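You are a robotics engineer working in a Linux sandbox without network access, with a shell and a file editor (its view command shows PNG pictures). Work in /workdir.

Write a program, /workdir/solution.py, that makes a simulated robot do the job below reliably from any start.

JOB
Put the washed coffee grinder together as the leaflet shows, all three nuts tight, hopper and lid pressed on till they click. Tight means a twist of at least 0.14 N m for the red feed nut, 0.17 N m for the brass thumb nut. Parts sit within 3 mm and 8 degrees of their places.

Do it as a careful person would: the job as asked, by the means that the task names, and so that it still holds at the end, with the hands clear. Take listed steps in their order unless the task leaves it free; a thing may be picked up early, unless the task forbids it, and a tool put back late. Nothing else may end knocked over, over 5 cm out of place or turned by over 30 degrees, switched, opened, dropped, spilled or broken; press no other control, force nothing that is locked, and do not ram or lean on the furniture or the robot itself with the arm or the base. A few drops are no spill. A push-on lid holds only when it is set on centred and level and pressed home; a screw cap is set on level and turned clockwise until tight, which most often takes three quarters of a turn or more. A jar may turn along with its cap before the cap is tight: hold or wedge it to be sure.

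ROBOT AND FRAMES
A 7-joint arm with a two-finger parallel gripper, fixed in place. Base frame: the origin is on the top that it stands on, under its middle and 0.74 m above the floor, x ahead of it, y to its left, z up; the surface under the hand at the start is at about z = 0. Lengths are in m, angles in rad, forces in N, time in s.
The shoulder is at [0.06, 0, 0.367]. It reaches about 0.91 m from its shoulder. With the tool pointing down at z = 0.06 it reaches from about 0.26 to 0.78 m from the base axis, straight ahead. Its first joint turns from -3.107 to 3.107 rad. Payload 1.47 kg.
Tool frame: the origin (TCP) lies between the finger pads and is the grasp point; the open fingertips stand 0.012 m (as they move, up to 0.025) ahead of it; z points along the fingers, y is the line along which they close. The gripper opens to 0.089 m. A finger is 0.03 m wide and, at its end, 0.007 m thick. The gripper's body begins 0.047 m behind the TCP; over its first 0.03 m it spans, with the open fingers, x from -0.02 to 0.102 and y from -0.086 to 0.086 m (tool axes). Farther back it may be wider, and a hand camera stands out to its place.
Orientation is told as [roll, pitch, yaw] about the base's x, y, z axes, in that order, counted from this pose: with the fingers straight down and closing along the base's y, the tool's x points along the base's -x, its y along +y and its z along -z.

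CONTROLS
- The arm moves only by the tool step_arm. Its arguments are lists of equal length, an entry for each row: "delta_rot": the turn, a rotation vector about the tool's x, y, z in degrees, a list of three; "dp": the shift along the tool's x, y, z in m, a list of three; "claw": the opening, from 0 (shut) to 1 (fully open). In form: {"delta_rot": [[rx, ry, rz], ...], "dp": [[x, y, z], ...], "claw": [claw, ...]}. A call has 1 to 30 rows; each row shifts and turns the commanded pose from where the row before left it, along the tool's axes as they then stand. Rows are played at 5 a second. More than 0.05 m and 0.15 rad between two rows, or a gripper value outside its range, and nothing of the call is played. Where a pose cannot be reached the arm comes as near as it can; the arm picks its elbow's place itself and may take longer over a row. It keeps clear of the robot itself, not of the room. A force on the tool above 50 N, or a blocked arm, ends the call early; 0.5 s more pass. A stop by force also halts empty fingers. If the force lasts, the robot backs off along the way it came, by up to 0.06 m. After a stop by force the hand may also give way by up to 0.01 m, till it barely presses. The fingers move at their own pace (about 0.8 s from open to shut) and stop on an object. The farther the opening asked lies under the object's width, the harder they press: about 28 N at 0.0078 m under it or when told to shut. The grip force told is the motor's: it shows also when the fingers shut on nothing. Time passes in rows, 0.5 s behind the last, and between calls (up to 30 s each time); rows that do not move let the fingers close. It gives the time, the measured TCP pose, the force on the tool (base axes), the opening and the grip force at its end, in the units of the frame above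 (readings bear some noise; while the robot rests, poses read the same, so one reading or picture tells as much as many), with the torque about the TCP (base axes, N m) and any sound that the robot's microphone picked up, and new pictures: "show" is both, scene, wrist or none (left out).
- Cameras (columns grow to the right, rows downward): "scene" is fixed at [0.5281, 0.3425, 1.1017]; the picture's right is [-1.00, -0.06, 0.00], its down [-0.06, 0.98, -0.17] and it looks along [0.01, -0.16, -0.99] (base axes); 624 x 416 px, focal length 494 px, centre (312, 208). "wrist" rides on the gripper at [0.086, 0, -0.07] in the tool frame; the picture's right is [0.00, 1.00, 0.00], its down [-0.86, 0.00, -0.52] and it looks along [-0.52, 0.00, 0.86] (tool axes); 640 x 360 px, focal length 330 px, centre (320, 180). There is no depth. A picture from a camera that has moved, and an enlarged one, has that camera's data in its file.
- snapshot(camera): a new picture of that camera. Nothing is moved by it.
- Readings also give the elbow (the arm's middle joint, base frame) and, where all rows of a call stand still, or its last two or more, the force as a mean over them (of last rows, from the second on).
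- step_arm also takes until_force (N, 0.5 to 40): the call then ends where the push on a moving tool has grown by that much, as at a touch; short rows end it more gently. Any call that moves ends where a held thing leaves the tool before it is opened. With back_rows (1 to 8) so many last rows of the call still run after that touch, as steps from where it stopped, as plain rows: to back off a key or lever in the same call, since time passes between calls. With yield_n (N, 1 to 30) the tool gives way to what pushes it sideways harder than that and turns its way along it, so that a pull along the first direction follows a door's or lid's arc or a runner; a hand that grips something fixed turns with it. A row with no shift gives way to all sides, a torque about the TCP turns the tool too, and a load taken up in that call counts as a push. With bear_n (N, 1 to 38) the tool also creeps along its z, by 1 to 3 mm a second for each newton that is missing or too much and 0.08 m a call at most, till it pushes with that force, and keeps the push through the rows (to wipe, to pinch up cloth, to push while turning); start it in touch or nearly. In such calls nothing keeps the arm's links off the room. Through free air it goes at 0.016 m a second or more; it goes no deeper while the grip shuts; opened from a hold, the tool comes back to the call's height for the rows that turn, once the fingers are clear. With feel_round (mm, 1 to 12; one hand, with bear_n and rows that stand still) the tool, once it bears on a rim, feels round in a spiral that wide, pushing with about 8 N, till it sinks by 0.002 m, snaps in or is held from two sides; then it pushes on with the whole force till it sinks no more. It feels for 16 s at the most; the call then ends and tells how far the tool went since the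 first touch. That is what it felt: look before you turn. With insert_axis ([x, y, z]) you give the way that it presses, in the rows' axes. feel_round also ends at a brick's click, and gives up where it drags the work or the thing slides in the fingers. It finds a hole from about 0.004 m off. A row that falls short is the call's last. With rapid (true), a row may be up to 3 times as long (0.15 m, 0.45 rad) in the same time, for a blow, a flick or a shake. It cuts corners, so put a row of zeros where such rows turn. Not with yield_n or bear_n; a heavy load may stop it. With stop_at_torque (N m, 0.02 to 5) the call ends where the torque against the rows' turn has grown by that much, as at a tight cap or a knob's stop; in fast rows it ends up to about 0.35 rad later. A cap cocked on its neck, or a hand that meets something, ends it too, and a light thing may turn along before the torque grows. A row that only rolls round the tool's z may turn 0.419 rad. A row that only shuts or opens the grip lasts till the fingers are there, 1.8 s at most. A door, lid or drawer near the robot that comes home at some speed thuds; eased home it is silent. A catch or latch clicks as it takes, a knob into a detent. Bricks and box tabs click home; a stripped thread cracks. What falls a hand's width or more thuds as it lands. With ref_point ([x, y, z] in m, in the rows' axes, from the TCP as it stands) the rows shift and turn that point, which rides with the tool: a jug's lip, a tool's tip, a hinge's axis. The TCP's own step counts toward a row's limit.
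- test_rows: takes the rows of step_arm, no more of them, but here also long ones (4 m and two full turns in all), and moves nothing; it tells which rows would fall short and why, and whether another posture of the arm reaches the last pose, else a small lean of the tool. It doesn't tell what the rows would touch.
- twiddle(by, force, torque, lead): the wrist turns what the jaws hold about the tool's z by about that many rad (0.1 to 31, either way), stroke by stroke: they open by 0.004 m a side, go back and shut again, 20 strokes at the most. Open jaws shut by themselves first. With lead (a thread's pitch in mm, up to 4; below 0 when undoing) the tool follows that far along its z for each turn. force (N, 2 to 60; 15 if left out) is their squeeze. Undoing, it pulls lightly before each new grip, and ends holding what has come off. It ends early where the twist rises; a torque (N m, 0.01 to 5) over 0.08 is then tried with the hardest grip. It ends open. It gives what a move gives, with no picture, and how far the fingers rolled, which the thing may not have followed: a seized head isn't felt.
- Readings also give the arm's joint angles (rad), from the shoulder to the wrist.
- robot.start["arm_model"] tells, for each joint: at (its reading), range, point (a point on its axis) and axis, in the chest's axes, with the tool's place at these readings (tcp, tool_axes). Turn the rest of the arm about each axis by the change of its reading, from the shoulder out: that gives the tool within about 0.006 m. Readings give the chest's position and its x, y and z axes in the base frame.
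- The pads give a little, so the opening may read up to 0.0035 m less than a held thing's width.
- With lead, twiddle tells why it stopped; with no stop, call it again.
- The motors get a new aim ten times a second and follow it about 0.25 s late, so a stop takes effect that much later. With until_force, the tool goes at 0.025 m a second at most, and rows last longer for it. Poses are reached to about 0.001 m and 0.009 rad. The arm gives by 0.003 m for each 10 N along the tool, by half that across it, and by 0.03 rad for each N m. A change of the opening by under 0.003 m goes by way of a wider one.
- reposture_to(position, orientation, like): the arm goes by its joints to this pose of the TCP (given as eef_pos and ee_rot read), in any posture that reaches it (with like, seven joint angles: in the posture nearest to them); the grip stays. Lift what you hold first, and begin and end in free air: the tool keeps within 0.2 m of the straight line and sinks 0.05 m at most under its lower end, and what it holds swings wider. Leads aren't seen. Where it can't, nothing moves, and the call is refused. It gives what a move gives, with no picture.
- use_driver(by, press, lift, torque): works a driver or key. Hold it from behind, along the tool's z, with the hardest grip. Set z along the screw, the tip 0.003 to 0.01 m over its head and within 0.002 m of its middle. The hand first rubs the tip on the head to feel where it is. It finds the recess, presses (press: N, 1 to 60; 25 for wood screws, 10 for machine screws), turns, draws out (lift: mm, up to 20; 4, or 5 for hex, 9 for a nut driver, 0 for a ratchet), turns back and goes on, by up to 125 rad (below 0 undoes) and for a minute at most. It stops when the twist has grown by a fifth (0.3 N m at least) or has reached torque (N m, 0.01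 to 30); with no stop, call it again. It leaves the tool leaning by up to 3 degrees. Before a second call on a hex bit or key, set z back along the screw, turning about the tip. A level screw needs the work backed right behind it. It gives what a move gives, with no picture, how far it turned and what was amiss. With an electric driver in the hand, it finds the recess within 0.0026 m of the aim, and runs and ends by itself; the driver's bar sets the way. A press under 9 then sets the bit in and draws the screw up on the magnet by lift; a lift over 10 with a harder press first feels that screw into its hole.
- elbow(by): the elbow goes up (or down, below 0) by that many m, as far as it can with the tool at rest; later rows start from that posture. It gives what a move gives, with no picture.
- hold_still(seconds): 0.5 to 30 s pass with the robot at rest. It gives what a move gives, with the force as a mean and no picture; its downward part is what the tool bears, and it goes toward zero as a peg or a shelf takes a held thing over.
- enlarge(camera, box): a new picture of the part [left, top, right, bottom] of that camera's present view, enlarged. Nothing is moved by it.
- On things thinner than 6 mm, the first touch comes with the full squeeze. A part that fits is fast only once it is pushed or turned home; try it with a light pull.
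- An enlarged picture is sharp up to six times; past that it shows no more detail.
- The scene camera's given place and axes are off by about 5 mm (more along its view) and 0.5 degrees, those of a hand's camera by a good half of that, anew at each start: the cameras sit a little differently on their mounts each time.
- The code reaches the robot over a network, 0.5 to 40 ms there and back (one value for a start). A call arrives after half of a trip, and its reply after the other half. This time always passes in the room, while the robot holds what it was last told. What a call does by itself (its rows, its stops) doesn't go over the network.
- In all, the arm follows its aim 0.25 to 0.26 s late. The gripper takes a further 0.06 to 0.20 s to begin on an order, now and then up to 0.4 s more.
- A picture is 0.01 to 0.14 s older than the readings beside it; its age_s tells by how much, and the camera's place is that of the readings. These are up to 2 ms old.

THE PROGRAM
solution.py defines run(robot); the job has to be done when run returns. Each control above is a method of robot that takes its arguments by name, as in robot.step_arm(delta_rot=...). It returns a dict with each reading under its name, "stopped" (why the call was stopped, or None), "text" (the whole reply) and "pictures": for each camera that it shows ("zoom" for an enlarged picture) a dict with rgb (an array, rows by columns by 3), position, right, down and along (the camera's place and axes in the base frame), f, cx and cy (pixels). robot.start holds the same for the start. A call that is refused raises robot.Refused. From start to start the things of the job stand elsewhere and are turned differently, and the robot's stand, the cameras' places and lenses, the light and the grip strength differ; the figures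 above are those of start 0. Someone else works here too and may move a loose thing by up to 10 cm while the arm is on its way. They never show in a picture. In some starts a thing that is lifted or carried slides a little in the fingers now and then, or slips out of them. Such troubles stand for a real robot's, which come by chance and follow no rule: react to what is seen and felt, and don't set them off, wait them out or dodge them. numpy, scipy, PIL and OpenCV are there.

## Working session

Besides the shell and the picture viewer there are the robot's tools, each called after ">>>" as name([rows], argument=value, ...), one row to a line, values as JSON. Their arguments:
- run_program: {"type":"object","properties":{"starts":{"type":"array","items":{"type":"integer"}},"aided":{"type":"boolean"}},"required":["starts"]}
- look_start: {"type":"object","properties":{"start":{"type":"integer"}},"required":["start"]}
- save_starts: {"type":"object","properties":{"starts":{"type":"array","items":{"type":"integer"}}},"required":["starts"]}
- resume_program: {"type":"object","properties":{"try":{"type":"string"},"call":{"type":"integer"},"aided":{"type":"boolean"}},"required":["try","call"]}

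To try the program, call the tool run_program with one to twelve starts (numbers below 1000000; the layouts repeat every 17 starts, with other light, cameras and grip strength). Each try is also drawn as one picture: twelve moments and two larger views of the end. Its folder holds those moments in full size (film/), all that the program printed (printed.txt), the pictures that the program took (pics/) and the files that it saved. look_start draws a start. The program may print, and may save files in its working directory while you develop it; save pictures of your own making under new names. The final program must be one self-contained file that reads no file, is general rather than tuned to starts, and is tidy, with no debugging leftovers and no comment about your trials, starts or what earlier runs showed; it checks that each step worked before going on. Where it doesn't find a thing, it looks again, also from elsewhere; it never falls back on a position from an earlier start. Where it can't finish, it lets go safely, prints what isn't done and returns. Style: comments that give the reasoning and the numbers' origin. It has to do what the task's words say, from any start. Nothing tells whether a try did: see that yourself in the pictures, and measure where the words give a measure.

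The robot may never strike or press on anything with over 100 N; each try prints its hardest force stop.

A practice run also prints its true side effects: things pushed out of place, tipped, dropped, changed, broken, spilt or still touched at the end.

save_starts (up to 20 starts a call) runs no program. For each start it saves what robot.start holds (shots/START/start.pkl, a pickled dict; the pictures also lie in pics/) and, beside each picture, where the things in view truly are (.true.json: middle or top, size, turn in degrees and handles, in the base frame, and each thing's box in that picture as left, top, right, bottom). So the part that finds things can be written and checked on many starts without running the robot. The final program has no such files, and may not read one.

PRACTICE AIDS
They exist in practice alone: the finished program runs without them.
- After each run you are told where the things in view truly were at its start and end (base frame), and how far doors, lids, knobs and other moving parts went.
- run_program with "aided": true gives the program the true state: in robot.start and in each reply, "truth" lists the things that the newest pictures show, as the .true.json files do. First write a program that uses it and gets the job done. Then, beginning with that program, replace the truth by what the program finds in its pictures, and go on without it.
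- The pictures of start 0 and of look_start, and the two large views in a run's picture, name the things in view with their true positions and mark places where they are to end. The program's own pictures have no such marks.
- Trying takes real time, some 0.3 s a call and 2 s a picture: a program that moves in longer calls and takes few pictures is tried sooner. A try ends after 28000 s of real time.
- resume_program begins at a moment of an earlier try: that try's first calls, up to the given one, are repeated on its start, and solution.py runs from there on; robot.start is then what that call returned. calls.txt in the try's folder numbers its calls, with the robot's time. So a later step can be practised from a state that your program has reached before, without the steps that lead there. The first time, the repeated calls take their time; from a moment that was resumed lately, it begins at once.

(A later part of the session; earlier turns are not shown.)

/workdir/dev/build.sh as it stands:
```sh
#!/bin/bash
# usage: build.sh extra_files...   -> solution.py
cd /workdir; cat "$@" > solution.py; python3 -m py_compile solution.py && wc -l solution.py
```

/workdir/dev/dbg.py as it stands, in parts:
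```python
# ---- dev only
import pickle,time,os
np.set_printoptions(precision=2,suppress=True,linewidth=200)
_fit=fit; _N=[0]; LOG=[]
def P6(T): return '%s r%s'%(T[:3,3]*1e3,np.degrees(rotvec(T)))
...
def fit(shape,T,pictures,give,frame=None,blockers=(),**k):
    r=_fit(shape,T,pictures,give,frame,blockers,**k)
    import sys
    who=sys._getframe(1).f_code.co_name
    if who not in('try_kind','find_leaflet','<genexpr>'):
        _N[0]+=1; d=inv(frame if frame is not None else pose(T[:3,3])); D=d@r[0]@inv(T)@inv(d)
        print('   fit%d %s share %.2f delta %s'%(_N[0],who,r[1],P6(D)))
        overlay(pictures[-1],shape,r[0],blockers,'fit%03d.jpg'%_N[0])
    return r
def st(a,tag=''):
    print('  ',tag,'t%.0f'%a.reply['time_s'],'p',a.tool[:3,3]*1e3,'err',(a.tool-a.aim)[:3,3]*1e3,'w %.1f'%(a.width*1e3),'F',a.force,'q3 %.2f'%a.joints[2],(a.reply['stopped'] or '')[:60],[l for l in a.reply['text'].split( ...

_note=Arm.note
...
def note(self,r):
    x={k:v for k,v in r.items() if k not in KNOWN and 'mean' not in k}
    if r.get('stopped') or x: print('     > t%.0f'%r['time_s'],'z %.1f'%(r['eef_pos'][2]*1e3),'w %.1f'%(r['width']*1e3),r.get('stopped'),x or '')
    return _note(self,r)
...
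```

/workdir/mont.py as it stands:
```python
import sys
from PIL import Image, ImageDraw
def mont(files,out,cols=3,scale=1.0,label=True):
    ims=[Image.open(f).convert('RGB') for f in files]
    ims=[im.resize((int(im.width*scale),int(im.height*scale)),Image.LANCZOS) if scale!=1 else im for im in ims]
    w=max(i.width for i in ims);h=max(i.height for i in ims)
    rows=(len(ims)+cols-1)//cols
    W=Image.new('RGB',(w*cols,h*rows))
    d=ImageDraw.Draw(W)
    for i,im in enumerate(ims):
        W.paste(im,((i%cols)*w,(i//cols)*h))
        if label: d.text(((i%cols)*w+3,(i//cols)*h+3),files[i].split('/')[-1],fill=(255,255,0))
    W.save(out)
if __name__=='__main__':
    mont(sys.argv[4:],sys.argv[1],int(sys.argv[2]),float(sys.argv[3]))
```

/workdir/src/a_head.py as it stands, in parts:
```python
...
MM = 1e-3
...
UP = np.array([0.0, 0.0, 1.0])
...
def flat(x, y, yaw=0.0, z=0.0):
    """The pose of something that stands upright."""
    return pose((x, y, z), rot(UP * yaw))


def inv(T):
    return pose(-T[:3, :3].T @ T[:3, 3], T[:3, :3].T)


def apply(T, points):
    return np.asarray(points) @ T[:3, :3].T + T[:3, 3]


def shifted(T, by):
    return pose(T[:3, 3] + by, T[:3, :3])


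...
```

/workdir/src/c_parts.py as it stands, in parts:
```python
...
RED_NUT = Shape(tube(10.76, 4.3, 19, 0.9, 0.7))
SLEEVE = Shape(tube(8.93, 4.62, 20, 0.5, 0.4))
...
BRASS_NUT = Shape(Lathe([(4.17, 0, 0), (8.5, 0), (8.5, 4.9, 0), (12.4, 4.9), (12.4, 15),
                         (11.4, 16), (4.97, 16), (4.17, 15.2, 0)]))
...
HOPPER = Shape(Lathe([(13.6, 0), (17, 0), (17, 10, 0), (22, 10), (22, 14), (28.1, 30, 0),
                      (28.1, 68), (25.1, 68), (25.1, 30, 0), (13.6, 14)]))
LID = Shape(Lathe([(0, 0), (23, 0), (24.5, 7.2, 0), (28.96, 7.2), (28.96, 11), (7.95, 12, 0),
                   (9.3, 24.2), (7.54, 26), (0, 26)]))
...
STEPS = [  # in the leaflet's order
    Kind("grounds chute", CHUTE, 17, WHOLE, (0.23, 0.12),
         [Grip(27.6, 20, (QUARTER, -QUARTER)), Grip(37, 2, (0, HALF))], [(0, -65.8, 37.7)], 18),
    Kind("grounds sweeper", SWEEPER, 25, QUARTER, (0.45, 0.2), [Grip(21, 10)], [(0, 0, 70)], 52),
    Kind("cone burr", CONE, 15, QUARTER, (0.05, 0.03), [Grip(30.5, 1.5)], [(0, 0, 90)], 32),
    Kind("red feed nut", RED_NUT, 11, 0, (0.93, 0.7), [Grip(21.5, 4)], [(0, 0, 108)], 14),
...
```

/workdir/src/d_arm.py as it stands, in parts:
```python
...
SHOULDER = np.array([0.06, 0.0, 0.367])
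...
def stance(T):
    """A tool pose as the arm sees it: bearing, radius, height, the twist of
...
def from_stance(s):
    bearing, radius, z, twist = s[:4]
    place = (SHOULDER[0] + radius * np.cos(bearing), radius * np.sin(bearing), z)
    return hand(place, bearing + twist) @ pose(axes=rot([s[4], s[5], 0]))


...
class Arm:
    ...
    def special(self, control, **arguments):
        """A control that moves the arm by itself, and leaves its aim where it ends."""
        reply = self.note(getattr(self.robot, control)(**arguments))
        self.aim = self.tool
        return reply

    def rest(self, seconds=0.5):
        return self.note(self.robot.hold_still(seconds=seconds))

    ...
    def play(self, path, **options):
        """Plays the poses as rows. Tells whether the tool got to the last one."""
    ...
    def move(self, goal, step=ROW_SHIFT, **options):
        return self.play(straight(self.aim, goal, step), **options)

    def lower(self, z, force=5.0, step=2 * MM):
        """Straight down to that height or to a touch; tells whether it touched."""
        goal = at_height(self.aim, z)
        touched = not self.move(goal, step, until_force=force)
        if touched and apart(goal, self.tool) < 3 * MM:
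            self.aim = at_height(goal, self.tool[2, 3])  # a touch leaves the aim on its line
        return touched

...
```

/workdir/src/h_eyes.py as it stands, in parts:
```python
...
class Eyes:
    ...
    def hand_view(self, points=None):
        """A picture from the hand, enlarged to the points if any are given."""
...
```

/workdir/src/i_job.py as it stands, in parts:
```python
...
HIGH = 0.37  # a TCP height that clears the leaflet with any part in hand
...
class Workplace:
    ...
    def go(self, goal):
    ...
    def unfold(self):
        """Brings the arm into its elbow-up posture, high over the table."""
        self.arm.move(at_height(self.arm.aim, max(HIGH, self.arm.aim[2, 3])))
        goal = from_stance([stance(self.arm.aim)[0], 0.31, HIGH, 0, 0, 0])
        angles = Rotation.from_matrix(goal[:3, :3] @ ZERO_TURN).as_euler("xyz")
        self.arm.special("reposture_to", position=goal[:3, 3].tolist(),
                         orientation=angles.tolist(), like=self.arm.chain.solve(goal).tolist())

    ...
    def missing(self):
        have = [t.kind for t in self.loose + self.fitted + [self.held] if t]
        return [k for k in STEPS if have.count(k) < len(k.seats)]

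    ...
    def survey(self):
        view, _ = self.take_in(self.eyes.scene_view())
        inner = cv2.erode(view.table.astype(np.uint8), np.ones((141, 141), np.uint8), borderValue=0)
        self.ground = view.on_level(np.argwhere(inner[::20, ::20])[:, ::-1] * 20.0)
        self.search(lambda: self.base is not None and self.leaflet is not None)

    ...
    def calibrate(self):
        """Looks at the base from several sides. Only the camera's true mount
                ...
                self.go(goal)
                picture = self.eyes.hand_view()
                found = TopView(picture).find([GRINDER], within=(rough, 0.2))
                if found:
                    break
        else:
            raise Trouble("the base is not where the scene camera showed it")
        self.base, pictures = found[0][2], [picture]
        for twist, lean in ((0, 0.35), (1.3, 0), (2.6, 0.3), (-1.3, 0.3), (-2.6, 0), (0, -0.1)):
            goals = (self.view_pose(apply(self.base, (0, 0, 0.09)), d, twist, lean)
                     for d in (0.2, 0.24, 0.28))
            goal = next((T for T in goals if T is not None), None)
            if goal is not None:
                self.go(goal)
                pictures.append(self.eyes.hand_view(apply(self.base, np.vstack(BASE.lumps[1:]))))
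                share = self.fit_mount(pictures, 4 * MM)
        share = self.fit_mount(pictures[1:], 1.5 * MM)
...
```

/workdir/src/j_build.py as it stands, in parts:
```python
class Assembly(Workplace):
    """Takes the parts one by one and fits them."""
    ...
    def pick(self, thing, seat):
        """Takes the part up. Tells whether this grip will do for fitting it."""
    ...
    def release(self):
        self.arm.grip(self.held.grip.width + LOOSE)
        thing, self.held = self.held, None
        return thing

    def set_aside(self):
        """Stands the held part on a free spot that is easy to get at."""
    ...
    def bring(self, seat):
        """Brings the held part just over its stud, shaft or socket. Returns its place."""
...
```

```bash
cd /workdir/runs/011_start0; grep -v "joints allow.*\]}$" printed.txt | cut -c1-170 | sed 's/{"joints.*//'; python3 ../../mont.py /tmp/a.png 3 0.6 fit010.jpg fit011.jpg fit012.jpg fit013.jpg fit014.jpg fit015.jpg fit016.jpg $(ls pics/*zoom.png | tail -1)
```

```text
base [374.83  79.98  -0.  ] r[ 0.   -0.   90.48] missing []
   fit1 fit_mount share 0.82 delta [-1.81 -0.63 -0.01] r[ 0.    0.   -0.22]
   fit2 fit_mount share 0.84 delta [ 2.03 -0.35  0.  ] r[-0.   -0.    0.06]
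   fit3 fit_mount share 0.87 delta [ 0.04  0.05 -0.08] r[ 0.    0.   -0.09]
   fit4 fit_mount share 0.88 delta [ 0.04 -0.01 -0.06] r[-0.    0.   -0.01]
   fit5 fit_mount share 0.88 delta [-0.    0.01  0.23] r[ 0.   -0.   -0.03]
   fit6 fit_mount share 0.86 delta [-0.    0.07 -0.09] r[ 0.    0.   -0.26]
   fit7 fit_mount share 0.80 delta [0.02 0.01 0.03] r[ 0.   -0.   -0.08]
base [369.72  75.59   0.03] r[ 0.   -0.   90.06] mount [ 1.38 -2.75  2.84] r[-0.4  -0.12  0.59] [5.1  4.38 0.  ]
grounds chute
   fit8 measure share 0.95 delta [ 0.08  0.09 -0.  ] r[-0.    0.   -0.18]
   relay t69 p [408.7 -41.7  91.8] err [ 0.49 -0.59  0.43] w 37.6 F [-0.1  0.5 -0.1] q3 0.46  []
     > t76 z 26.5 w 37.6 stopped in row 17: the force on the tool changed by as much as was asked; the commanded pose now lies on the row's line, as far along as the tool
   fit9 measure share 0.92 delta [-0.02 -0.07 -0.  ] r[-0.   -0.   -0.11]
   picked t95 p [ 319.2 -168.1   91.8] err [ 1.96 -1.24 -0.19] w 27.8 F [ 0.3  0.4 -1.3] q3 0.77  []
   in hand [-0.55  0.   44.9 ] r[ 127.17 -127.27    0.51]
   fit10 look_in_hand share 0.88 delta [-0.04  0.2   0.13] r[-0.14 -0.08  0.79]
   over t104 p [435.8  76.5 102.6] err [ 1.43 -0.65 -0.76] w 27.8 F [0.  0.5 0.2] q3 2.14  []
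     > t106 z 85.2 w 27.8 stopped in row 11: the force on the tool changed by as much as was asked; the commanded pose now lies on the row's line, as far along as the too
   low t106 p [436.2  76.3  85.2] err [ 1.83 -0.85  0.  ] w 27.8 F [ 0.2 -0.6  1. ] q3 2.24 stopped in row 11: the force on the tool changed by as much  []
   rest t108 p [436.2  76.2  85.2] err [ 1.83 -0.95  0.  ] w 27.8 F [1.1 0.2 0.1] q3 2.24  []
   part [  0.69 -66.26  40.13] r[-0.26 -0.1   0.09]
   up t110 p [434.9  77.4 131.8] err [ 0.53  0.25 -1.4 ] w 33.5 F [ 0.  -0.2  0.1] q3 1.94  []
grounds sweeper
   fit11 measure share 0.98 delta [-0.08 -0.1  -0.  ] r[-0.   0.  -0.1]
   picked t125 p [545.5 200.6  80.1] err [1.09 0.91 0.12] w 20.9 F [ 0.7 -1.2 -0.7] q3 2.40  []
   in hand [-0.02  0.   35.6 ] r[-178.11  -24.7     0.14]
   fit12 look_in_hand share 0.80 delta [-0.45  0.02  0.05] r[-0.12 -0.1  -0.03]
   over t133 p [370.7  76.1 159.7] err [ 1.67 -0.81  0.22] w 20.9 F [ 0.2 -0.1  0. ] q3 1.16  []
     > t140 z 105.6 w 20.9 stopped in row 28: the force on the tool changed by as much as was asked; the commanded pose now lies on the row's line, as far along as the to
   low t140 p [370.4  76.1 105.6] err [ 1.37 -0.81  0.  ] w 20.9 F [ 0.1 -0.3  1.2] q3 2.01 stopped in row 28: the force on the tool changed by as much  []
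   rest t140 p [370.4  76.  105.6] err [ 1.37 -0.91  0.  ] w 20.9 F [-0.6  0.3 -0.2] q3 2.01  []
   part [ 0.1  -0.06 69.92] r[  0.09   0.3  -89.92]
   up t144 p [369.4  77.2 188.4] err [0.37 0.29 0.8 ] w 26.2 F [-1.3  0.5  0.1] q3 1.01  []
cone burr
   fit13 measure share 0.76 delta [-0.03 -0.01  0.  ] r[ 0.   -0.    0.88]
   picked t160 p [614.8 176.2  78. ] err [-0.02 -1.04  0.36] w 31.0 F [-0.4  0.6 -1. ] q3 0.68  []
   in hand [-0.39  0.   25.8 ] r[-173.85   46.09   -0.13]
   fit14 look_in_hand share 0.68 delta [-0.03  0.06 -0.05] r[-0.06 -0.07 -0.31]
   over t166 p [370.   75.5 150.7] err [ 1.   -0.83  1.14] w 31.0 F [ 0.4 -0.2 -0.9] q3 1.03  []
     > t170 z 115.5 w 30.2 stopped in row 19: the force on the tool changed by as much as was asked; the commanded pose now lies on the row's line, as far along as the to
   low t170 p [370.6  75.2 115.5] err [ 1.6  -1.13  0.  ] w 30.2 F [0.1 1.8 0.4] q3 1.14 stopped in row 19: the force on the tool changed by as much  []
   rest t171 p [370.6  75.2 115.5] err [ 1.6  -1.13  0.  ] w 30.2 F [-0.4 -0.5 -0.5] q3 1.14  []
   part [-0.37 -0.45 89.72] r[  0.01   0.27 -89.94]
   up t174 p [370.5  75.8 178.7] err [ 1.5  -0.53  1.2 ] w 36.6 F [ 0.3 -0.2  0. ] q3 0.97  []
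red feed nut
   fit15 measure share 0.87 delta [ 0.14  0.06 -0.  ] r[0. 0. 0.]
   picked t192 p [692.8 169.8  78.2] err [ 1.51 -0.03 -0.77] w 21.7 F [-0.5  0.6 -0.4] q3 0.70  []
   in hand [ 0.07  0.   28.2 ] r[-178.39  -24.01   -0.  ]
   fit16 look_in_hand share 0.83 delta [-0.37 -0.    0.18] r[ 0.01 -0.13  0.  ]
   over t200 p [369.6  76.1 152.3] err [ 0.54  0.2  -0.43] w 21.7 F [0.3 0.4 1.6] q3 1.89  []
     > t202 z 143.7 w 21.7 stopped in row 7: the force on the tool changed by as much as was asked; the commanded pose now lies on the row's line, as far along as the too
   low t202 p [369.8  75.7 143.7] err [ 0.74 -0.2   0.  ] w 21.7 F [-0.9  0.4  1.1] q3 1.83 stopped in row 7: the force on the tool changed by as much a []
   rest t203 p [369.8  75.7 143.7] err [ 0.74 -0.2   0.  ] w 21.7 F [-1.4  2.7  1.3] q3 1.83  []
   part [ -0.06   0.09 115.29] r[ -0.27   0.02 -89.37]
     > t230 z 142.4 w 32.5 None {'fingers rolled': 6.283, 'strokes': 4}
     > t258 z 140.7 w 32.5 None {'fingers rolled': 6.283, 'strokes': 4}
     > t286 z 139.3 w 32.5 None {'fingers rolled': 6.283, 'strokes': 4}
   up t288 p [369.7  75.4 183.6] err [-0.1  0.2  0.3] w 27.5 F [0.  0.4 0.4] q3 1.87  []
```

View /tmp/a.png

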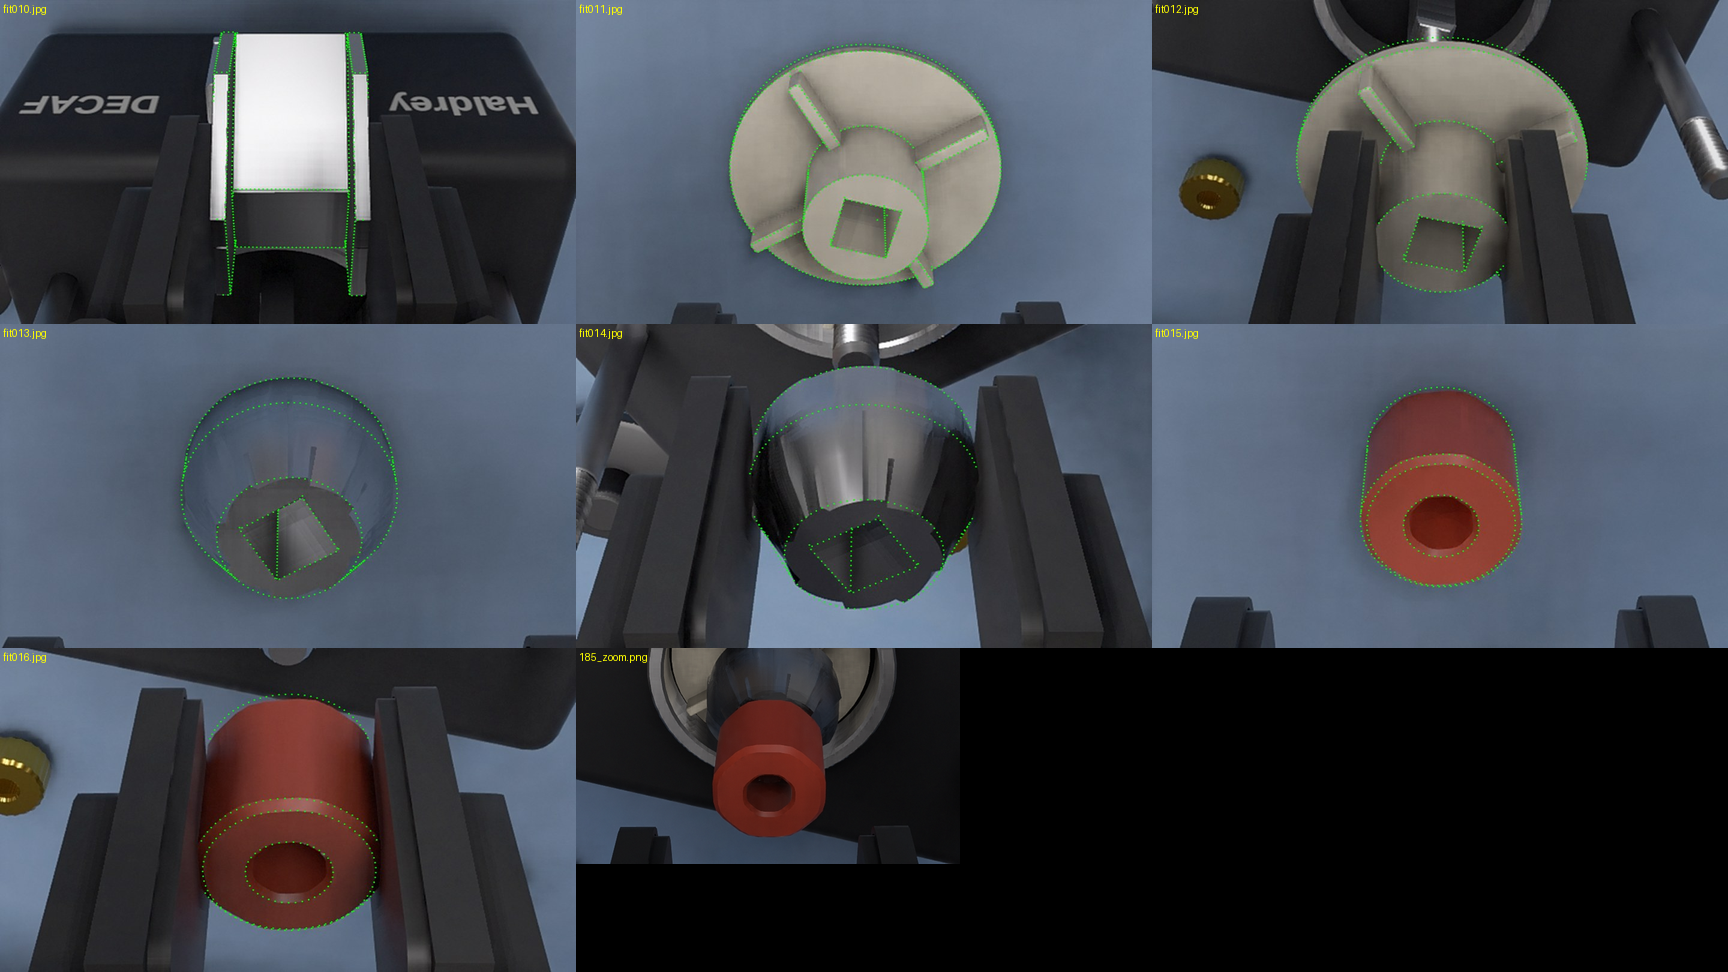

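```bash
cd /workdir; python3 - <<'E'
s=open('/workdir/dev/dbg.py').read()
s=s.replace("import pickle,time,os\n","""import pickle,time,os,sys,builtins
_LOG=open('log.txt','w')
def print(*a,**k): builtins.print(*a,file=_LOG,flush=True)
""").replace("    import sys\n","")
s=s.replace("'mean' not in k}","'mean' not in k and 'joints allow' not in k and 'stopped in' not in k}")
s=s.replace("r.get('stopped'),x or '')","(r.get('stopped') or '').replace('the force on the tool changed by as much as was asked; the commanded pose now lies on the row\\'s line, as far along as the tool got','touch'),x or '')")
s=s.replace("""'q3 %.2f'%a.joints[2],(a.reply['stopped'] or '')[:60],[l for l in a.reply['text'].split('\\n') if 'sound' in l or 'heard' in l])""","""'elbow z %.2f off %.2f'%(a.reply['elbow'][2],np.cross(np.r_[(a.tool[:3,3]-SHOULDER)[:2],0],np.array(a.reply['elbow'])-SHOULDER)[2]/stance(a.tool)[1]),'tw %.1f q7 %.1f'%(stance(a.tool)[3],a.joints[6]))""")
open('/workdir/dev/dbg.py','w').write(s)
E
cat > dev/x_first.py <<'E'
def run(robot):
    j=Assembly(robot); a=j.arm
    j.unfold(); j.survey(); print('base',P6(j.base),'missing',[k.name for k in j.missing()]); j.calibrate(); print('base',P6(j.base),'mount',P6(inv(j.eyes.told)@j.eyes.mount),j.eyes.scene_error*1e3)
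    for kind in STEPS:
        for seat in kind.seats:
            print(kind.name); t=[t for t in j.loose if t.kind is kind][0]
            for _ in range(2):
                if j.pick(t,seat): break
                st(a,'relay'); t=j.set_aside()
            st(a,'picked'); print('   in hand',P6(j.held.pose))
            place=j.bring(seat); st(a,'over'); z=(j.base@place@inv(j.held.pose))[2,3]
            for f in (5,8):
                a.lower(z-0.012,f); a.rest(); st(a,'rest'); print('   part',P6(inv(j.base)@a.tool@j.held.pose))
            if kind.shape in(HOPPER,LID):
                for f in (15,25,35):
                    a.lower(z-0.02,f,MM); st(a,'press'); print('   part',P6(inv(j.base)@a.tool@j.held.pose))
            if kind.shape in (RED_NUT,BRASS_NUT):
                for k in range(3):
                    r=a.special('twiddle',by=25,force=15,torque=0.22,lead=1.25); print('   part',P6(inv(j.base)@a.tool@j.held.pose),r['wrist_torque'])
                    if abs(r['fingers rolled'])<24: print(r['text']); break
                a.opening=a.width
            th=j.release(); th.pose=place; j.fitted.append(th); a.move(shifted(a.aim,UP*(kind.shape.height+0.03 if kind.shape is not SLEEVE else .08)),step=0.02); st(a,'up')
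            j.eyes.hand_view(apply(j.base@place,kind.shape.points)); print('   true',[(t['centre'],t['yaw'],t['tilt'],t['foot_top_z']) for t in a.robot.snapshot(camera='wrist')['truth'] if t['name']==kind.name])
    j.go(from_stance([stance(a.aim)[0],0.3,HIGH,0,0,0])); robot.snapshot(camera='scene')
E
dev/build.sh src/*.py dev/dbg.py dev/x_first.py
```

```text
1427 solution.py
```

>>> run_program(starts=[0], aided=true)

```text
start 0: the program crashed; ended at 279 s after 171 calls; force stops 0; side effects: none; picture: runs/012_start0/film.png
truly, at the start (base frame, m): grinder base middle [0.371, 0.076, 0.068], turned 91.0 degrees; grounds sweeper middle [0.544, 0.2, 0.01], turned 5.0 degrees; cone burr middle [0.615, 0.178, 0.009], turned -43.0 degrees; spacer sleeve middle [0.458, 0.223, 0.01], turned -65.0 degrees; spacer sleeve middle [0.366, 0.218, 0.01], turned -15.0 degrees; burr carrier middle [0.507, 0.041, 0.017], turned 107.0 degrees; ring burr middle [0.842, 0.0, 0.011], turned 112.0 degrees; throat plate middle [0.681, 0.007, 0.011], turned 109.0 degrees; orange scale ring middle [0.444, -0.115, 0.007], turned -146.0 degrees; grounds chute middle [0.409, -0.041, 0.016], turned 111.0 degrees; red feed nut middle [0.691, 0.17, 0.01], turned 111.0 degrees; brass thumb nut middle [0.219, 0.128, 0.008], turned -148.0 degrees; brass thumb nut middle [0.204, -0.045, 0.008], turned 1.0 degrees; bean hopper middle [0.203, 0.299, 0.034], turned -81.0 degrees; grinder lid middle [0.294, 0.217, 0.013], turned -6.0 degrees; leaflet middle [0.733, -0.214, 0.133], turned -176.0 degrees
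truly, at the end (base frame, m): grinder base middle [0.371, 0.076, 0.068], turned 91.0 degrees; grounds sweeper middle [0.369, 0.076, 0.08], turned 2.0 degrees; cone burr middle [0.37, 0.076, 0.099], turned -89.0 degrees; spacer sleeve middle [0.458, 0.223, 0.01], turned -65.0 degrees; spacer sleeve middle [0.366, 0.218, 0.01], turned -15.0 degrees; burr carrier middle [0.507, 0.041, 0.017], turned 107.0 degrees; ring burr middle [0.842, 0.0, 0.011], turned 112.0 degrees; throat plate middle [0.681, 0.007, 0.011], turned 109.0 degrees; orange scale ring middle [0.444, -0.115, 0.007], turned -146.0 degrees; grounds chute middle [0.436, 0.076, 0.054], turned 91.0 degrees; red feed nut middle [0.37, 0.076, 0.121], turned 75.0 degrees; brass thumb nut middle [0.219, 0.128, 0.008], turned -148.0 degrees; brass thumb nut middle [0.204, -0.045, 0.008], turned 1.0 degrees; bean hopper middle [0.203, 0.299, 0.034], turned -81.0 degrees; grinder lid middle [0.294, 0.217, 0.013], turned -6.0 degrees
Traceback (most recent call last):
  File "solution.py", line 1411, in run
    if j.pick(t,seat): break
       ~~~~~~^^^^^^^^
  File "solution.py", line 1256, in pick
    self.go(self.hover_over(kind, grip, self.grasp_pose(thing, grip, heading, lean)))
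    ~~~~~~~^^^^^^^^^^^^^^^^^^^^^^^^^^^^^^^^^^^^^^^^^^^^^^^^^^^^^^^^^^^^^^^^^^^^^^^^^^
  File "solution.py", line 1078, in go
    raise Trouble("the hand did not get there: %s" % self.arm.reply["stopped"])
<run_path>.Trouble: the hand did not get there: None
```

```bash
cd /workdir/runs/012_start0; tail -n +10 log.txt | cut -c1-220
```

```text
grounds chute
   fit8 measure share 0.93 delta [ 0.02  0.08 -0.  ] r[-0.   0.  -0.1]
   relay t68 p [408.5 -41.1  92.3] err [-0.02 -0.09  0.93] w 37.7 F [-0.7  0.  -0.2] elbow z 0.64 off -0.04 tw -1.1 q7 1.4
     > t74 z 26.0 w 37.7 stopped in row 17: touch 
   fit9 measure share 0.87 delta [-0.04 -0.2   0.  ] r[-0.  -0.  -0.2]
   picked t93 p [ 317.9 -165.3   92.6] err [1.57 0.85 0.61] w 27.7 F [-0.6  0.3  0.2] elbow z 0.65 off -0.04 tw 1.6 q7 -1.2
   in hand [-0.18  0.   44.7 ] r[ 126.98 -127.18    0.19]
   fit10 look_in_hand share 0.87 delta [-0.06  0.03 -0.06] r[-0.11 -0.41  0.25]
   over t100 p [436.   75.6 102.9] err [ 1.19 -0.15  1.76] w 27.7 F [ 0.7 -0.3  0. ] elbow z 0.60 off 0.16 tw -0.2 q7 -0.6
     > t103 z 82.7 w 27.7 stopped in row 12: touch 
   rest t104 p [436.3  76.   82.7] err [1.49 0.25 0.  ] w 27.7 F [-2.6  0.5  0.7] elbow z 0.59 off 0.16 tw -0.2 q7 -0.6
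   part [  0.14 -66.38  38.12] r[ 0.01  0.11 -0.06]
     > t105 z 82.6 w 27.7 stopped in row 3: touch 
   rest t106 p [436.4  75.9  82.6] err [1.59 0.15 0.  ] w 27.7 F [-3.   0.3  0.7] elbow z 0.59 off 0.16 tw -0.2 q7 -0.6
   part [  0.04 -66.48  38.02] r[0.01 0.11 0.05]
   up t109 p [435.8  76.3 144.1] err [ 0.99  0.55 -0.7 ] w 33.5 F [ 0.1 -0.2  0.1] elbow z 0.61 off 0.15 tw -0.2 q7 -0.4
   true [([0.436, 0.076, 0.054], 91.0, 3, [0.037, 0.071])]
grounds sweeper
   fit11 measure share 0.97 delta [-0.06 -0.03 -0.  ] r[-0.    0.    0.09]
   picked t125 p [545.7 200.3  79.8] err [ 1.29  0.15 -0.18] w 21.3 F [-0.2  0.1 -0.4] elbow z 0.53 off 0.15 tw -0.0 q7 -0.6
   in hand [ 0.03  0.   34.6 ] r[178.46  23.47   0.  ]
   fit12 look_in_hand share 0.81 delta [-0.19 -0.07 -0.04] r[ 0.11 -0.11 -0.13]
   over t133 p [369.8  75.6 157.9] err [ 1.84 -0.36 -1.03] w 21.3 F [-0.5 -0.6  0.4] elbow z 0.63 off 0.14 tw 0.0 q7 -0.6
     > t139 z 105.1 w 21.3 stopped in row 28: touch 
   rest t140 p [369.8  76.  105.1] err [1.84 0.04 0.  ] w 21.3 F [-0.5  0.   0. ] elbow z 0.64 off 0.11 tw 0.0 q7 -0.6
   part [ 0.5   0.13 70.6 ] r[  0.17   0.04 -89.98]
     > t141 z 105.1 w 21.3 stopped in row 2: touch 
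   rest t142 p [369.7  76.  105.1] err [1.74 0.04 0.  ] w 21.3 F [ 0.  -1.   0.5] elbow z 0.64 off 0.11 tw 0.0 q7 -0.6
   part [ 0.5   0.23 70.6 ] r[  0.17   0.04 -89.86]
   up t145 p [369.2  76.3 155.3] err [1.24 0.34 0.2 ] w 26.2 F [-0.6  0.7  0.3] elbow z 0.64 off 0.13 tw 0.0 q7 -0.6
   true [([0.369, 0.076, 0.08], 2.0, 0, [0.07, 0.09])]
cone burr
   fit13 measure share 0.73 delta [0.   0.01 0.  ] r[ 0.  -0.   0.5]
   picked t163 p [616.2 176.5  79.5] err [ 1.47 -1.07  1.86] w 30.6 F [ 1.7 -1.  -1.3] elbow z 0.50 off 0.13 tw -0.0 q7 -0.5
   in hand [-0.86  0.   26.59] r[173.76 -46.13   0.46]
   fit14 look_in_hand share 0.64 delta [ 0.   -0.04 -0.14] r[-0.06 -0.04 -0.52]
   over t171 p [370.8  75.  150.8] err [ 1.61 -0.64  0.81] w 30.6 F [-0.3 -0.3 -1.2] elbow z 0.62 off 0.15 tw -0.8 q7 0.1
     > t175 z 116.4 w 30.3 stopped in row 19: touch 
   rest t176 p [370.5  75.3 116.4] err [ 1.31 -0.34  0.  ] w 30.3 F [ 0.4 -0.6 -0.3] elbow z 0.63 off 0.14 tw -0.8 q7 0.1
   part [ 0.24 -0.35 89.99] r[ -0.26  -0.13 -90.02]
     > t177 z 116.4 w 30.3 stopped in row 2: touch 
   rest t178 p [370.5  75.3 116.4] err [ 1.31 -0.34  0.  ] w 30.3 F [-2.3 -0.1  1.7] elbow z 0.63 off 0.14 tw -0.8 q7 0.1
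   part [ 0.3  -0.26 90.  ] r[ -0.01  -0.07 -90.02]
   up t181 p [369.9  75.7 165.5] err [0.71 0.06 1.1 ] w 36.5 F [1.2 0.5 0.6] elbow z 0.62 off 0.15 tw -0.8 q7 0.1
   true [([0.37, 0.076, 0.099], -89.0, 0, [0.09, 0.108])]
red feed nut
   fit15 measure share 0.90 delta [ 0.12 -0.05 -0.  ] r[ 0.  0. -0.]
   picked t199 p [693.3 171.6  80.3] err [1.89 1.5  1.33] w 21.6 F [0.  0.4 0.1] elbow z 0.45 off 0.10 tw -0.0 q7 -0.4
   in hand [ 0.08  0.   28.8 ] r[-178.17  -23.44    0.12]
   fit16 look_in_hand share 0.86 delta [-0.6  -0.13  0.21] r[ 0.04 -0.14  0.  ]
   over t206 p [370.3  75.5 153.4] err [1.6  0.17 1.14] w 21.6 F [ 0.  -0.1 -0.4] elbow z 0.64 off 0.10 tw 0.0 q7 -0.5
     > t207 z 144.3 w 21.6 stopped in row 6: touch 
   rest t208 p [370.1  75.8 144.3] err [1.4  0.47 0.  ] w 21.6 F [-3.4  0.5  3. ] elbow z 0.65 off 0.09 tw 0.0 q7 -0.5
   part [  0.12   0.14 115.35] r[  0.11  -0.03 -89.71]
     > t209 z 144.2 w 21.6 stopped in row 2: touch 
   rest t210 p [370.1  75.9 144.2] err [1.4  0.57 0.  ] w 21.6 F [-0.6  0.5  0.3] elbow z 0.65 off 0.09 tw 0.0 q7 -0.5
   part [  0.1    0.05 115.25] r[ -0.23   0.02 -89.71]
     > t274 z 140.7 w 32.3  {'fingers rolled': 19.373, 'strokes': 7}
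   part [ -0.01  -0.26 111.74] r[ 0.39 -0.33 59.43] [0.01, 0.0, 0.04]
time_s: 273.7
eef_pos: [0.3697, 0.0756, 0.1407]
ee_rot: [0.005, 0.009, -0.265]
force: [-0.5, -0.4, -0.7]
mean force: [-0.27, -0.08, 0.05]
wrist_torque: [0.01, 0.0, 0.04]
width: 0.0323
gripper_force: 0.1
joint angles: [-1.093, -0.428, 1.459, 2.731, 0.801, 0.627, 3.065]
elbow: [0.0518, 0.1254, 0.6368]
chest position: [-0.0001, -0.0, 0.3669]
chest axes: [[1.0, 0.0, 0.0], [0.0, 1.0, 0.0], [0.0, 0.0, 1.0]]
fingers rolled: 19.373
strokes: 7
   up t276 p [368.8  74.7 189.7] err [-0.9 -0.9  0. ] w 27.3 F [ 0.  -0.2 -0.1] elbow z 0.61 off 0.18 tw 2.6 q7 3.0
   true [([0.37, 0.076, 0.121], 75.0, 0, [0.112, 0.131])]
spacer sleeve
     > t279 z 188.2 w 29.8  {'out of reach, approached as far as the arm can': 'row 5 (row 5: joint 7 at its end (1 is at the shoulder); short by 0.004 m and 0.052 rad)'}
```

```bash
cd /workdir; sed -i 's/^MAX_TWIST = 2.85.*/MAX_TWIST = 2.3  # the last joint ends at 3.1 rad, and the elbow'"'"'s swing takes up to 0.7/' src/d_arm.py; sed -i 's/(2.6, 0.3), (-1.3, 0.3), (-2.6, 0)/(2.3, 0.3), (-1.3, 0.3), (-2.3, 0)/' src/i_job.py
python3 - <<'E'
s=open('/workdir/dev/x_first.py').read()
s=s.replace("for k in range(3):","for k in range(5):").replace("if abs(r['fingers rolled'])<24: print(r['text']); break","if r['stopped'] or abs(r['fingers rolled'])<12: print(r['text']); break")
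s=s.replace("            if kind.shape in (RED_NUT,BRASS_NUT):\n","            q7=a.joints[6]\n            if kind.shape in (RED_NUT,BRASS_NUT):\n")
s=s.replace("st(a,'up')\n","st(a,'up')\n            d=q7-a.joints[6]\n            if abs(d)>.3: n=int(abs(d)/.4)+1; a.play([a.aim@flat(0,0,d*k/n) for k in range(1,n+1)])\n")
s=s.replace("j.eyes.hand_view(apply(j.base@place,kind.shape.points)); print('   true',[(t['centre'],t['yaw'],t['tilt'],t['foot_top_z']) for t in a.robot.snapshot(camera='wrist')['truth'] if t['name']==kind.name])","j.eyes.hand_view(apply(j.base@place,kind.shape.points))")
open('/workdir/dev/x_first.py','w').write(s)
E
dev/build.sh src/*.py dev/dbg.py dev/x_first.py
```

```text
1430 solution.py
```

>>> run_program(starts=[0,4])

```text
start 0: the program crashed; ended at 159 s after 120 calls; force stops 0; side effects: none; picture: runs/013_start0/film.png
truly, at the start (base frame, m): grinder base middle [0.371, 0.076, 0.068], turned 91.0 degrees; grounds sweeper middle [0.544, 0.2, 0.01], turned 5.0 degrees; cone burr middle [0.615, 0.178, 0.009], turned -43.0 degrees; spacer sleeve middle [0.458, 0.223, 0.01], turned -65.0 degrees; spacer sleeve middle [0.366, 0.218, 0.01], turned -15.0 degrees; burr carrier middle [0.507, 0.041, 0.017], turned 107.0 degrees; ring burr middle [0.842, 0.0, 0.011], turned 112.0 degrees; throat plate middle [0.681, 0.007, 0.011], turned 109.0 degrees; orange scale ring middle [0.444, -0.115, 0.007], turned -146.0 degrees; grounds chute middle [0.409, -0.041, 0.016], turned 111.0 degrees; red feed nut middle [0.691, 0.17, 0.01], turned 111.0 degrees; brass thumb nut middle [0.219, 0.128, 0.008], turned -148.0 degrees; brass thumb nut middle [0.204, -0.045, 0.008], turned 1.0 degrees; bean hopper middle [0.203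, 0.299, 0.034], turned -81.0 degrees; grinder lid middle [0.294, 0.217, 0.013], turned -6.0 degrees; leaflet middle [0.733, -0.214, 0.133], turned -176.0 degrees
truly, at the end (base frame, m): grinder base middle [0.371, 0.076, 0.068], turned 91.0 degrees; grounds sweeper middle [0.37, 0.075, 0.08], turned 2.0 degrees; cone burr middle [0.614, 0.185, 0.009], turned -30.0 degrees; spacer sleeve middle [0.458, 0.223, 0.01], turned -65.0 degrees; spacer sleeve middle [0.366, 0.218, 0.01], turned -15.0 degrees; burr carrier middle [0.507, 0.041, 0.017], turned 107.0 degrees; ring burr middle [0.842, 0.0, 0.011], turned 112.0 degrees; throat plate middle [0.681, 0.007, 0.011], turned 109.0 degrees; orange scale ring middle [0.444, -0.115, 0.007], turned -146.0 degrees; grounds chute middle [0.436, 0.076, 0.054], turned 91.0 degrees; red feed nut middle [0.691, 0.17, 0.01], turned 111.0 degrees; brass thumb nut middle [0.219, 0.128, 0.008], turned -148.0 degrees; brass thumb nut middle [0.204, -0.045, 0.008], turned 1.0 degrees; bean hopper middle [0.203, 0.299, 0.034], turned -81.0 degrees; grinder lid middle [0.294, 0.217, 0.013], turned -6.0 degrees; leaflet middle [0.733, -0.214, 0.133], turned -176.0 degrees
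Traceback (most recent call last):
  File "solution.py", line 1414, in run
    place=j.bring(seat); st(a,'over'); z=(j.base@place@inv(j.held.pose))[2,3]
  File "solution.py", line 1359, in bring
    self.go(shifted(self.base @ place @ inv(self.held.pose), UP * (kind.entry + 0.025)))
    ~~~~~~~^^^^^^^^^^^^^^^^^^^^^^^^^^^^^^^^^^^^^^^^^^^^^^^^^^^^^^^^^^^^^^^^^^^^^^^^^^^^^
  File "solution.py", line 1078, in go
    raise Trouble("the hand did not get there: %s" % self.arm.reply["stopped"])
<run_path>.Trouble: the hand did not get there: stopped in row 7: the held thing left the tool; the commanded pose is now the measured one

start 4: the program crashed; ended at 94 s after 65 calls; force stops 0; side effects: none; picture: runs/013_start4/film.png
truly, at the start (base frame, m): grinder base middle [0.339, -0.092, 0.068], turned 104.0 degrees; grounds sweeper middle [0.396, -0.247, 0.01], turned 108.0 degrees; cone burr middle [0.577, -0.086, 0.009], turned 33.0 degrees; spacer sleeve middle [0.365, 0.077, 0.01], turned 135.0 degrees; spacer sleeve middle [0.179, -0.041, 0.01], turned -81.0 degrees; burr carrier middle [0.57, -0.228, 0.017], turned 129.0 degrees; ring burr middle [0.469, -0.329, 0.011], turned 149.0 degrees; throat plate middle [0.638, -0.385, 0.011], turned 24.0 degrees; orange scale ring middle [0.532, 0.025, 0.007], turned 41.0 degrees; grounds chute middle [0.249, 0.198, 0.016], turned -27.0 degrees; red feed nut middle [0.662, -0.224, 0.01], turned 175.0 degrees; brass thumb nut middle [0.157, 0.286, 0.008], turned -55.0 degrees; brass thumb nut middle [0.332, 0.197, 0.008], turned -137.0 degrees; bean hopper middle [0.417, 0.152, 0.034], turned -173.0 degrees; grinder lid middle [0.292, 0.134, 0.013], turned 80.0 degrees; leaflet middle [0.383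, -0.501, 0.133], turned 132.0 degrees
truly, at the end (base frame, m): grinder base middle [0.339, -0.092, 0.068], turned 104.0 degrees; grounds sweeper middle [0.396, -0.247, 0.01], turned 108.0 degrees; cone burr middle [0.577, -0.086, 0.009], turned 33.0 degrees; spacer sleeve middle [0.365, 0.077, 0.01], turned 135.0 degrees; spacer sleeve middle [0.179, -0.041, 0.01], turned -81.0 degrees; burr carrier middle [0.57, -0.228, 0.017], turned 129.0 degrees; ring burr middle [0.469, -0.329, 0.011], turned 149.0 degrees; throat plate middle [0.638, -0.385, 0.011], turned 24.0 degrees; orange scale ring middle [0.532, 0.025, 0.007], turned 41.0 degrees; grounds chute middle [0.248, 0.245, 0.016], turned -37.0 degrees; red feed nut middle [0.662, -0.224, 0.01], turned 175.0 degrees; brass thumb nut middle [0.157, 0.286, 0.008], turned -55.0 degrees; brass thumb nut middle [0.332, 0.197, 0.008], turned -137.0 degrees; bean hopper middle [0.417, 0.152, 0.034], turned -173.0 degrees; grinder lid middle [0.292, 0.134, 0.013], turned 80.0 degrees
Traceback (most recent call last):
  File "solution.py", line 1413, in run
    st(a,'picked'); print('   in hand',P6(j.held.pose))
                                          ^^^^^^^^^^^
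AttributeError: 'NoneType' object has no attribute 'pose'
```

```bash
cd /workdir/runs/013_start0; sed -n '/^red feed/,$p' log.txt | grep -v "touch $" | grep -v "^chest\|^elbow\|^ee_rot\|^joint\|^force\|^time_s" | cut -c1-220
```

```text
(no output)
```

```bash
cd /workdir/runs/013_start0; tail -n 8 log.txt | cut -c1-220; tail -n 5 calls.txt; cd ../013_start4; tail -n 8 log.txt | cut -c1-220; python3 - <<'E'
import json,glob
for d in ('/workdir/runs/013_start0',):
    import os; print(sorted(os.listdir(d+'/pics'))[-6:])
E
```

```text
   rest t136 p [369.4  75.4 134.2] err [1.06 0.01 0.2 ] w 20.9 F [ 0.7 -0.1 -2.1] elbow z 0.65 off -0.06 tw 0.1 q7 0.2
   part [-0.04 -0.11 99.53] r[ -0.14   0.2  -90.19]
   up t139 p [369.4  76.2 185.3] err [1.06 0.81 1.3 ] w 26.0 F [-0.2 -0.8  0.1] elbow z 0.64 off -0.11 tw 0.1 q7 0.3
cone burr
   fit13 measure share 0.75 delta [-0. -0.  0.] r[ 0.   -0.   -0.27]
   picked t157 p [614.8 178.   78.8] err [-0.04  0.65  1.16] w 30.5 F [-0.1 -0.8 -0.1] elbow z 0.53 off -0.11 tw -0.0 q7 0.5
   in hand [ 0.2  0.  25.6] r[173.19 -48.44   0.44]
     > t159 z 142.6 w 18.4 stopped in row 7: the held thing left the tool; the commanded pose is now the measured one 
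116 153.2 s step_arm
117 154.0 s step_arm
118 155.7 s step_arm
119 157.0 s step_arm
120 159.0 s step_arm
grounds chute
   fit8 measure share 0.85 delta [-0.55 -1.18 -0.  ] r[0.   0.   0.35]
   relay t63 p [250.  198.2  92.9] err [-0.02 -0.24  0.91] w 27.9 F [0.  0.6 0.4] elbow z 0.66 off -0.00 tw 0.3 q7 -0.2
     > t69 z 44.6 w 27.9 stopped in row 17: touch 
   fit9 measure share 0.87 delta [-0.24 -0.52 -0.  ] r[ 0.   -0.   -0.21]
   relay t86 p [248.3 244.9  92.7] err [ 0.26 -0.57  1.04] w 28.1 F [ 0.2  0.3 -0.2] elbow z 0.65 off -0.04 tw -0.0 q7 0.3
     > t91 z 44.6 w 28.1 stopped in row 17: touch 
   picked t94 p [246.8 244.5  93. ] err [-0.03  0.03  1.2 ] w 33.0 F [-0.3 -0.5  0.5] elbow z 0.65 off -0.04 tw 0.0 q7 0.3
['126_zoom.json', '126_zoom.png', '129_wrist.json', '129_wrist.png', '131_zoom.json', '131_zoom.png']
```

```bash
cd /workdir/runs/013_start0; sed -n '/^grounds chute/,/^cone/p' log.txt | cut -c1-170
```

```text
grounds chute
   fit8 measure share 0.94 delta [ 0.04  0.09 -0.  ] r[-0.    0.   -0.15]
   relay t64 p [410.  -41.1  91. ] err [ 1.58  0.01 -0.37] w 37.7 F [ 0.1 -0.4  0. ] elbow z 0.65 off -0.04 tw -1.1 q7 1.3
     > t70 z 28.6 w 37.7 stopped in row 16: touch 
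   fit9 measure share 0.90 delta [ 0.01 -0.06 -0.  ] r[-0.   -0.   -0.12]
   picked t88 p [ 319.7 -164.7   91.5] err [ 2.57  0.65 -0.49] w 28.0 F [ 0.   0.1 -0.1] elbow z 0.65 off -0.04 tw 1.6 q7 -1.3
   in hand [-0.06  0.   44.3 ] r[-127.25  126.97   -0.13]
   fit10 look_in_hand share 0.88 delta [ 0.05 -0.1   0.15] r[ 0.13 -0.14  0.33]
   over t96 p [435.6  75.7 102.1] err [ 1.74 -0.1  -0.32] w 28.0 F [ 0.1  0.  -0.1] elbow z 0.62 off 0.11 tw -0.2 q7 -0.4
     > t100 z 82.3 w 28.0 stopped in row 13: touch 
   rest t100 p [435.1  76.   82.3] err [1.24 0.2  0.  ] w 28.0 F [-0.2  0.4  0.6] elbow z 0.61 off 0.12 tw -0.2 q7 -0.4
   part [  0.08 -65.67  38.11] r[-0.04  0.04  0.02]
     > t102 z 82.2 w 28.0 stopped in row 3: touch 
   rest t103 p [435.2  76.   82.2] err [1.34 0.2  0.  ] w 28.0 F [-0.3 -0.3  1. ] elbow z 0.61 off 0.12 tw -0.2 q7 -0.4
   part [  0.08 -65.77  38.01] r[-0.04  0.04  0.02]
   up t106 p [434.4  76.2 145.6] err [0.54 0.4  1.2 ] w 33.2 F [0.  0.5 0.4] elbow z 0.64 off 0.08 tw -0.2 q7 -0.2
grounds sweeper
   fit11 measure share 0.84 delta [-0.06 -0.02 -0.  ] r[-0.    0.   -0.13]
   picked t122 p [544.8 200.6  79.6] err [ 0.4   0.61 -0.38] w 20.9 F [-0.4  0.1  0. ] elbow z 0.55 off 0.12 tw -0.0 q7 -0.5
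   in hand [ 0.76  0.   34.5 ] r[176.6   33.44   0.2 ]
   fit12 look_in_hand share 0.72 delta [-0.44  0.06  0.43] r[-0.08 -0.17 -0.27]
   over t130 p [369.2  74.7 159. ] err [ 0.86 -0.69  0.57] w 20.9 F [-0.1  0.5 -0.4] elbow z 0.65 off -0.09 tw 0.1 q7 0.3
     > t133 z 138.1 w 20.9 stopped in row 12: touch 
   rest t134 p [369.6  75.4 138.3] err [1.26 0.01 0.2 ] w 20.9 F [-0.7 -0.1 -0.8] elbow z 0.66 off -0.07 tw 0.1 q7 0.2
   part [ -0.01  -0.3  103.63] r[ -0.09   0.18 -90.14]
     > t136 z 134.0 w 20.9 stopped in row 5: touch 
   rest t136 p [369.4  75.4 134.2] err [1.06 0.01 0.2 ] w 20.9 F [ 0.7 -0.1 -2.1] elbow z 0.65 off -0.06 tw 0.1 q7 0.2
   part [-0.04 -0.11 99.53] r[ -0.14   0.2  -90.19]
   up t139 p [369.4  76.2 185.3] err [1.06 0.81 1.3 ] w 26.0 F [-0.2 -0.8  0.1] elbow z 0.64 off -0.11 tw 0.1 q7 0.3
cone burr
```

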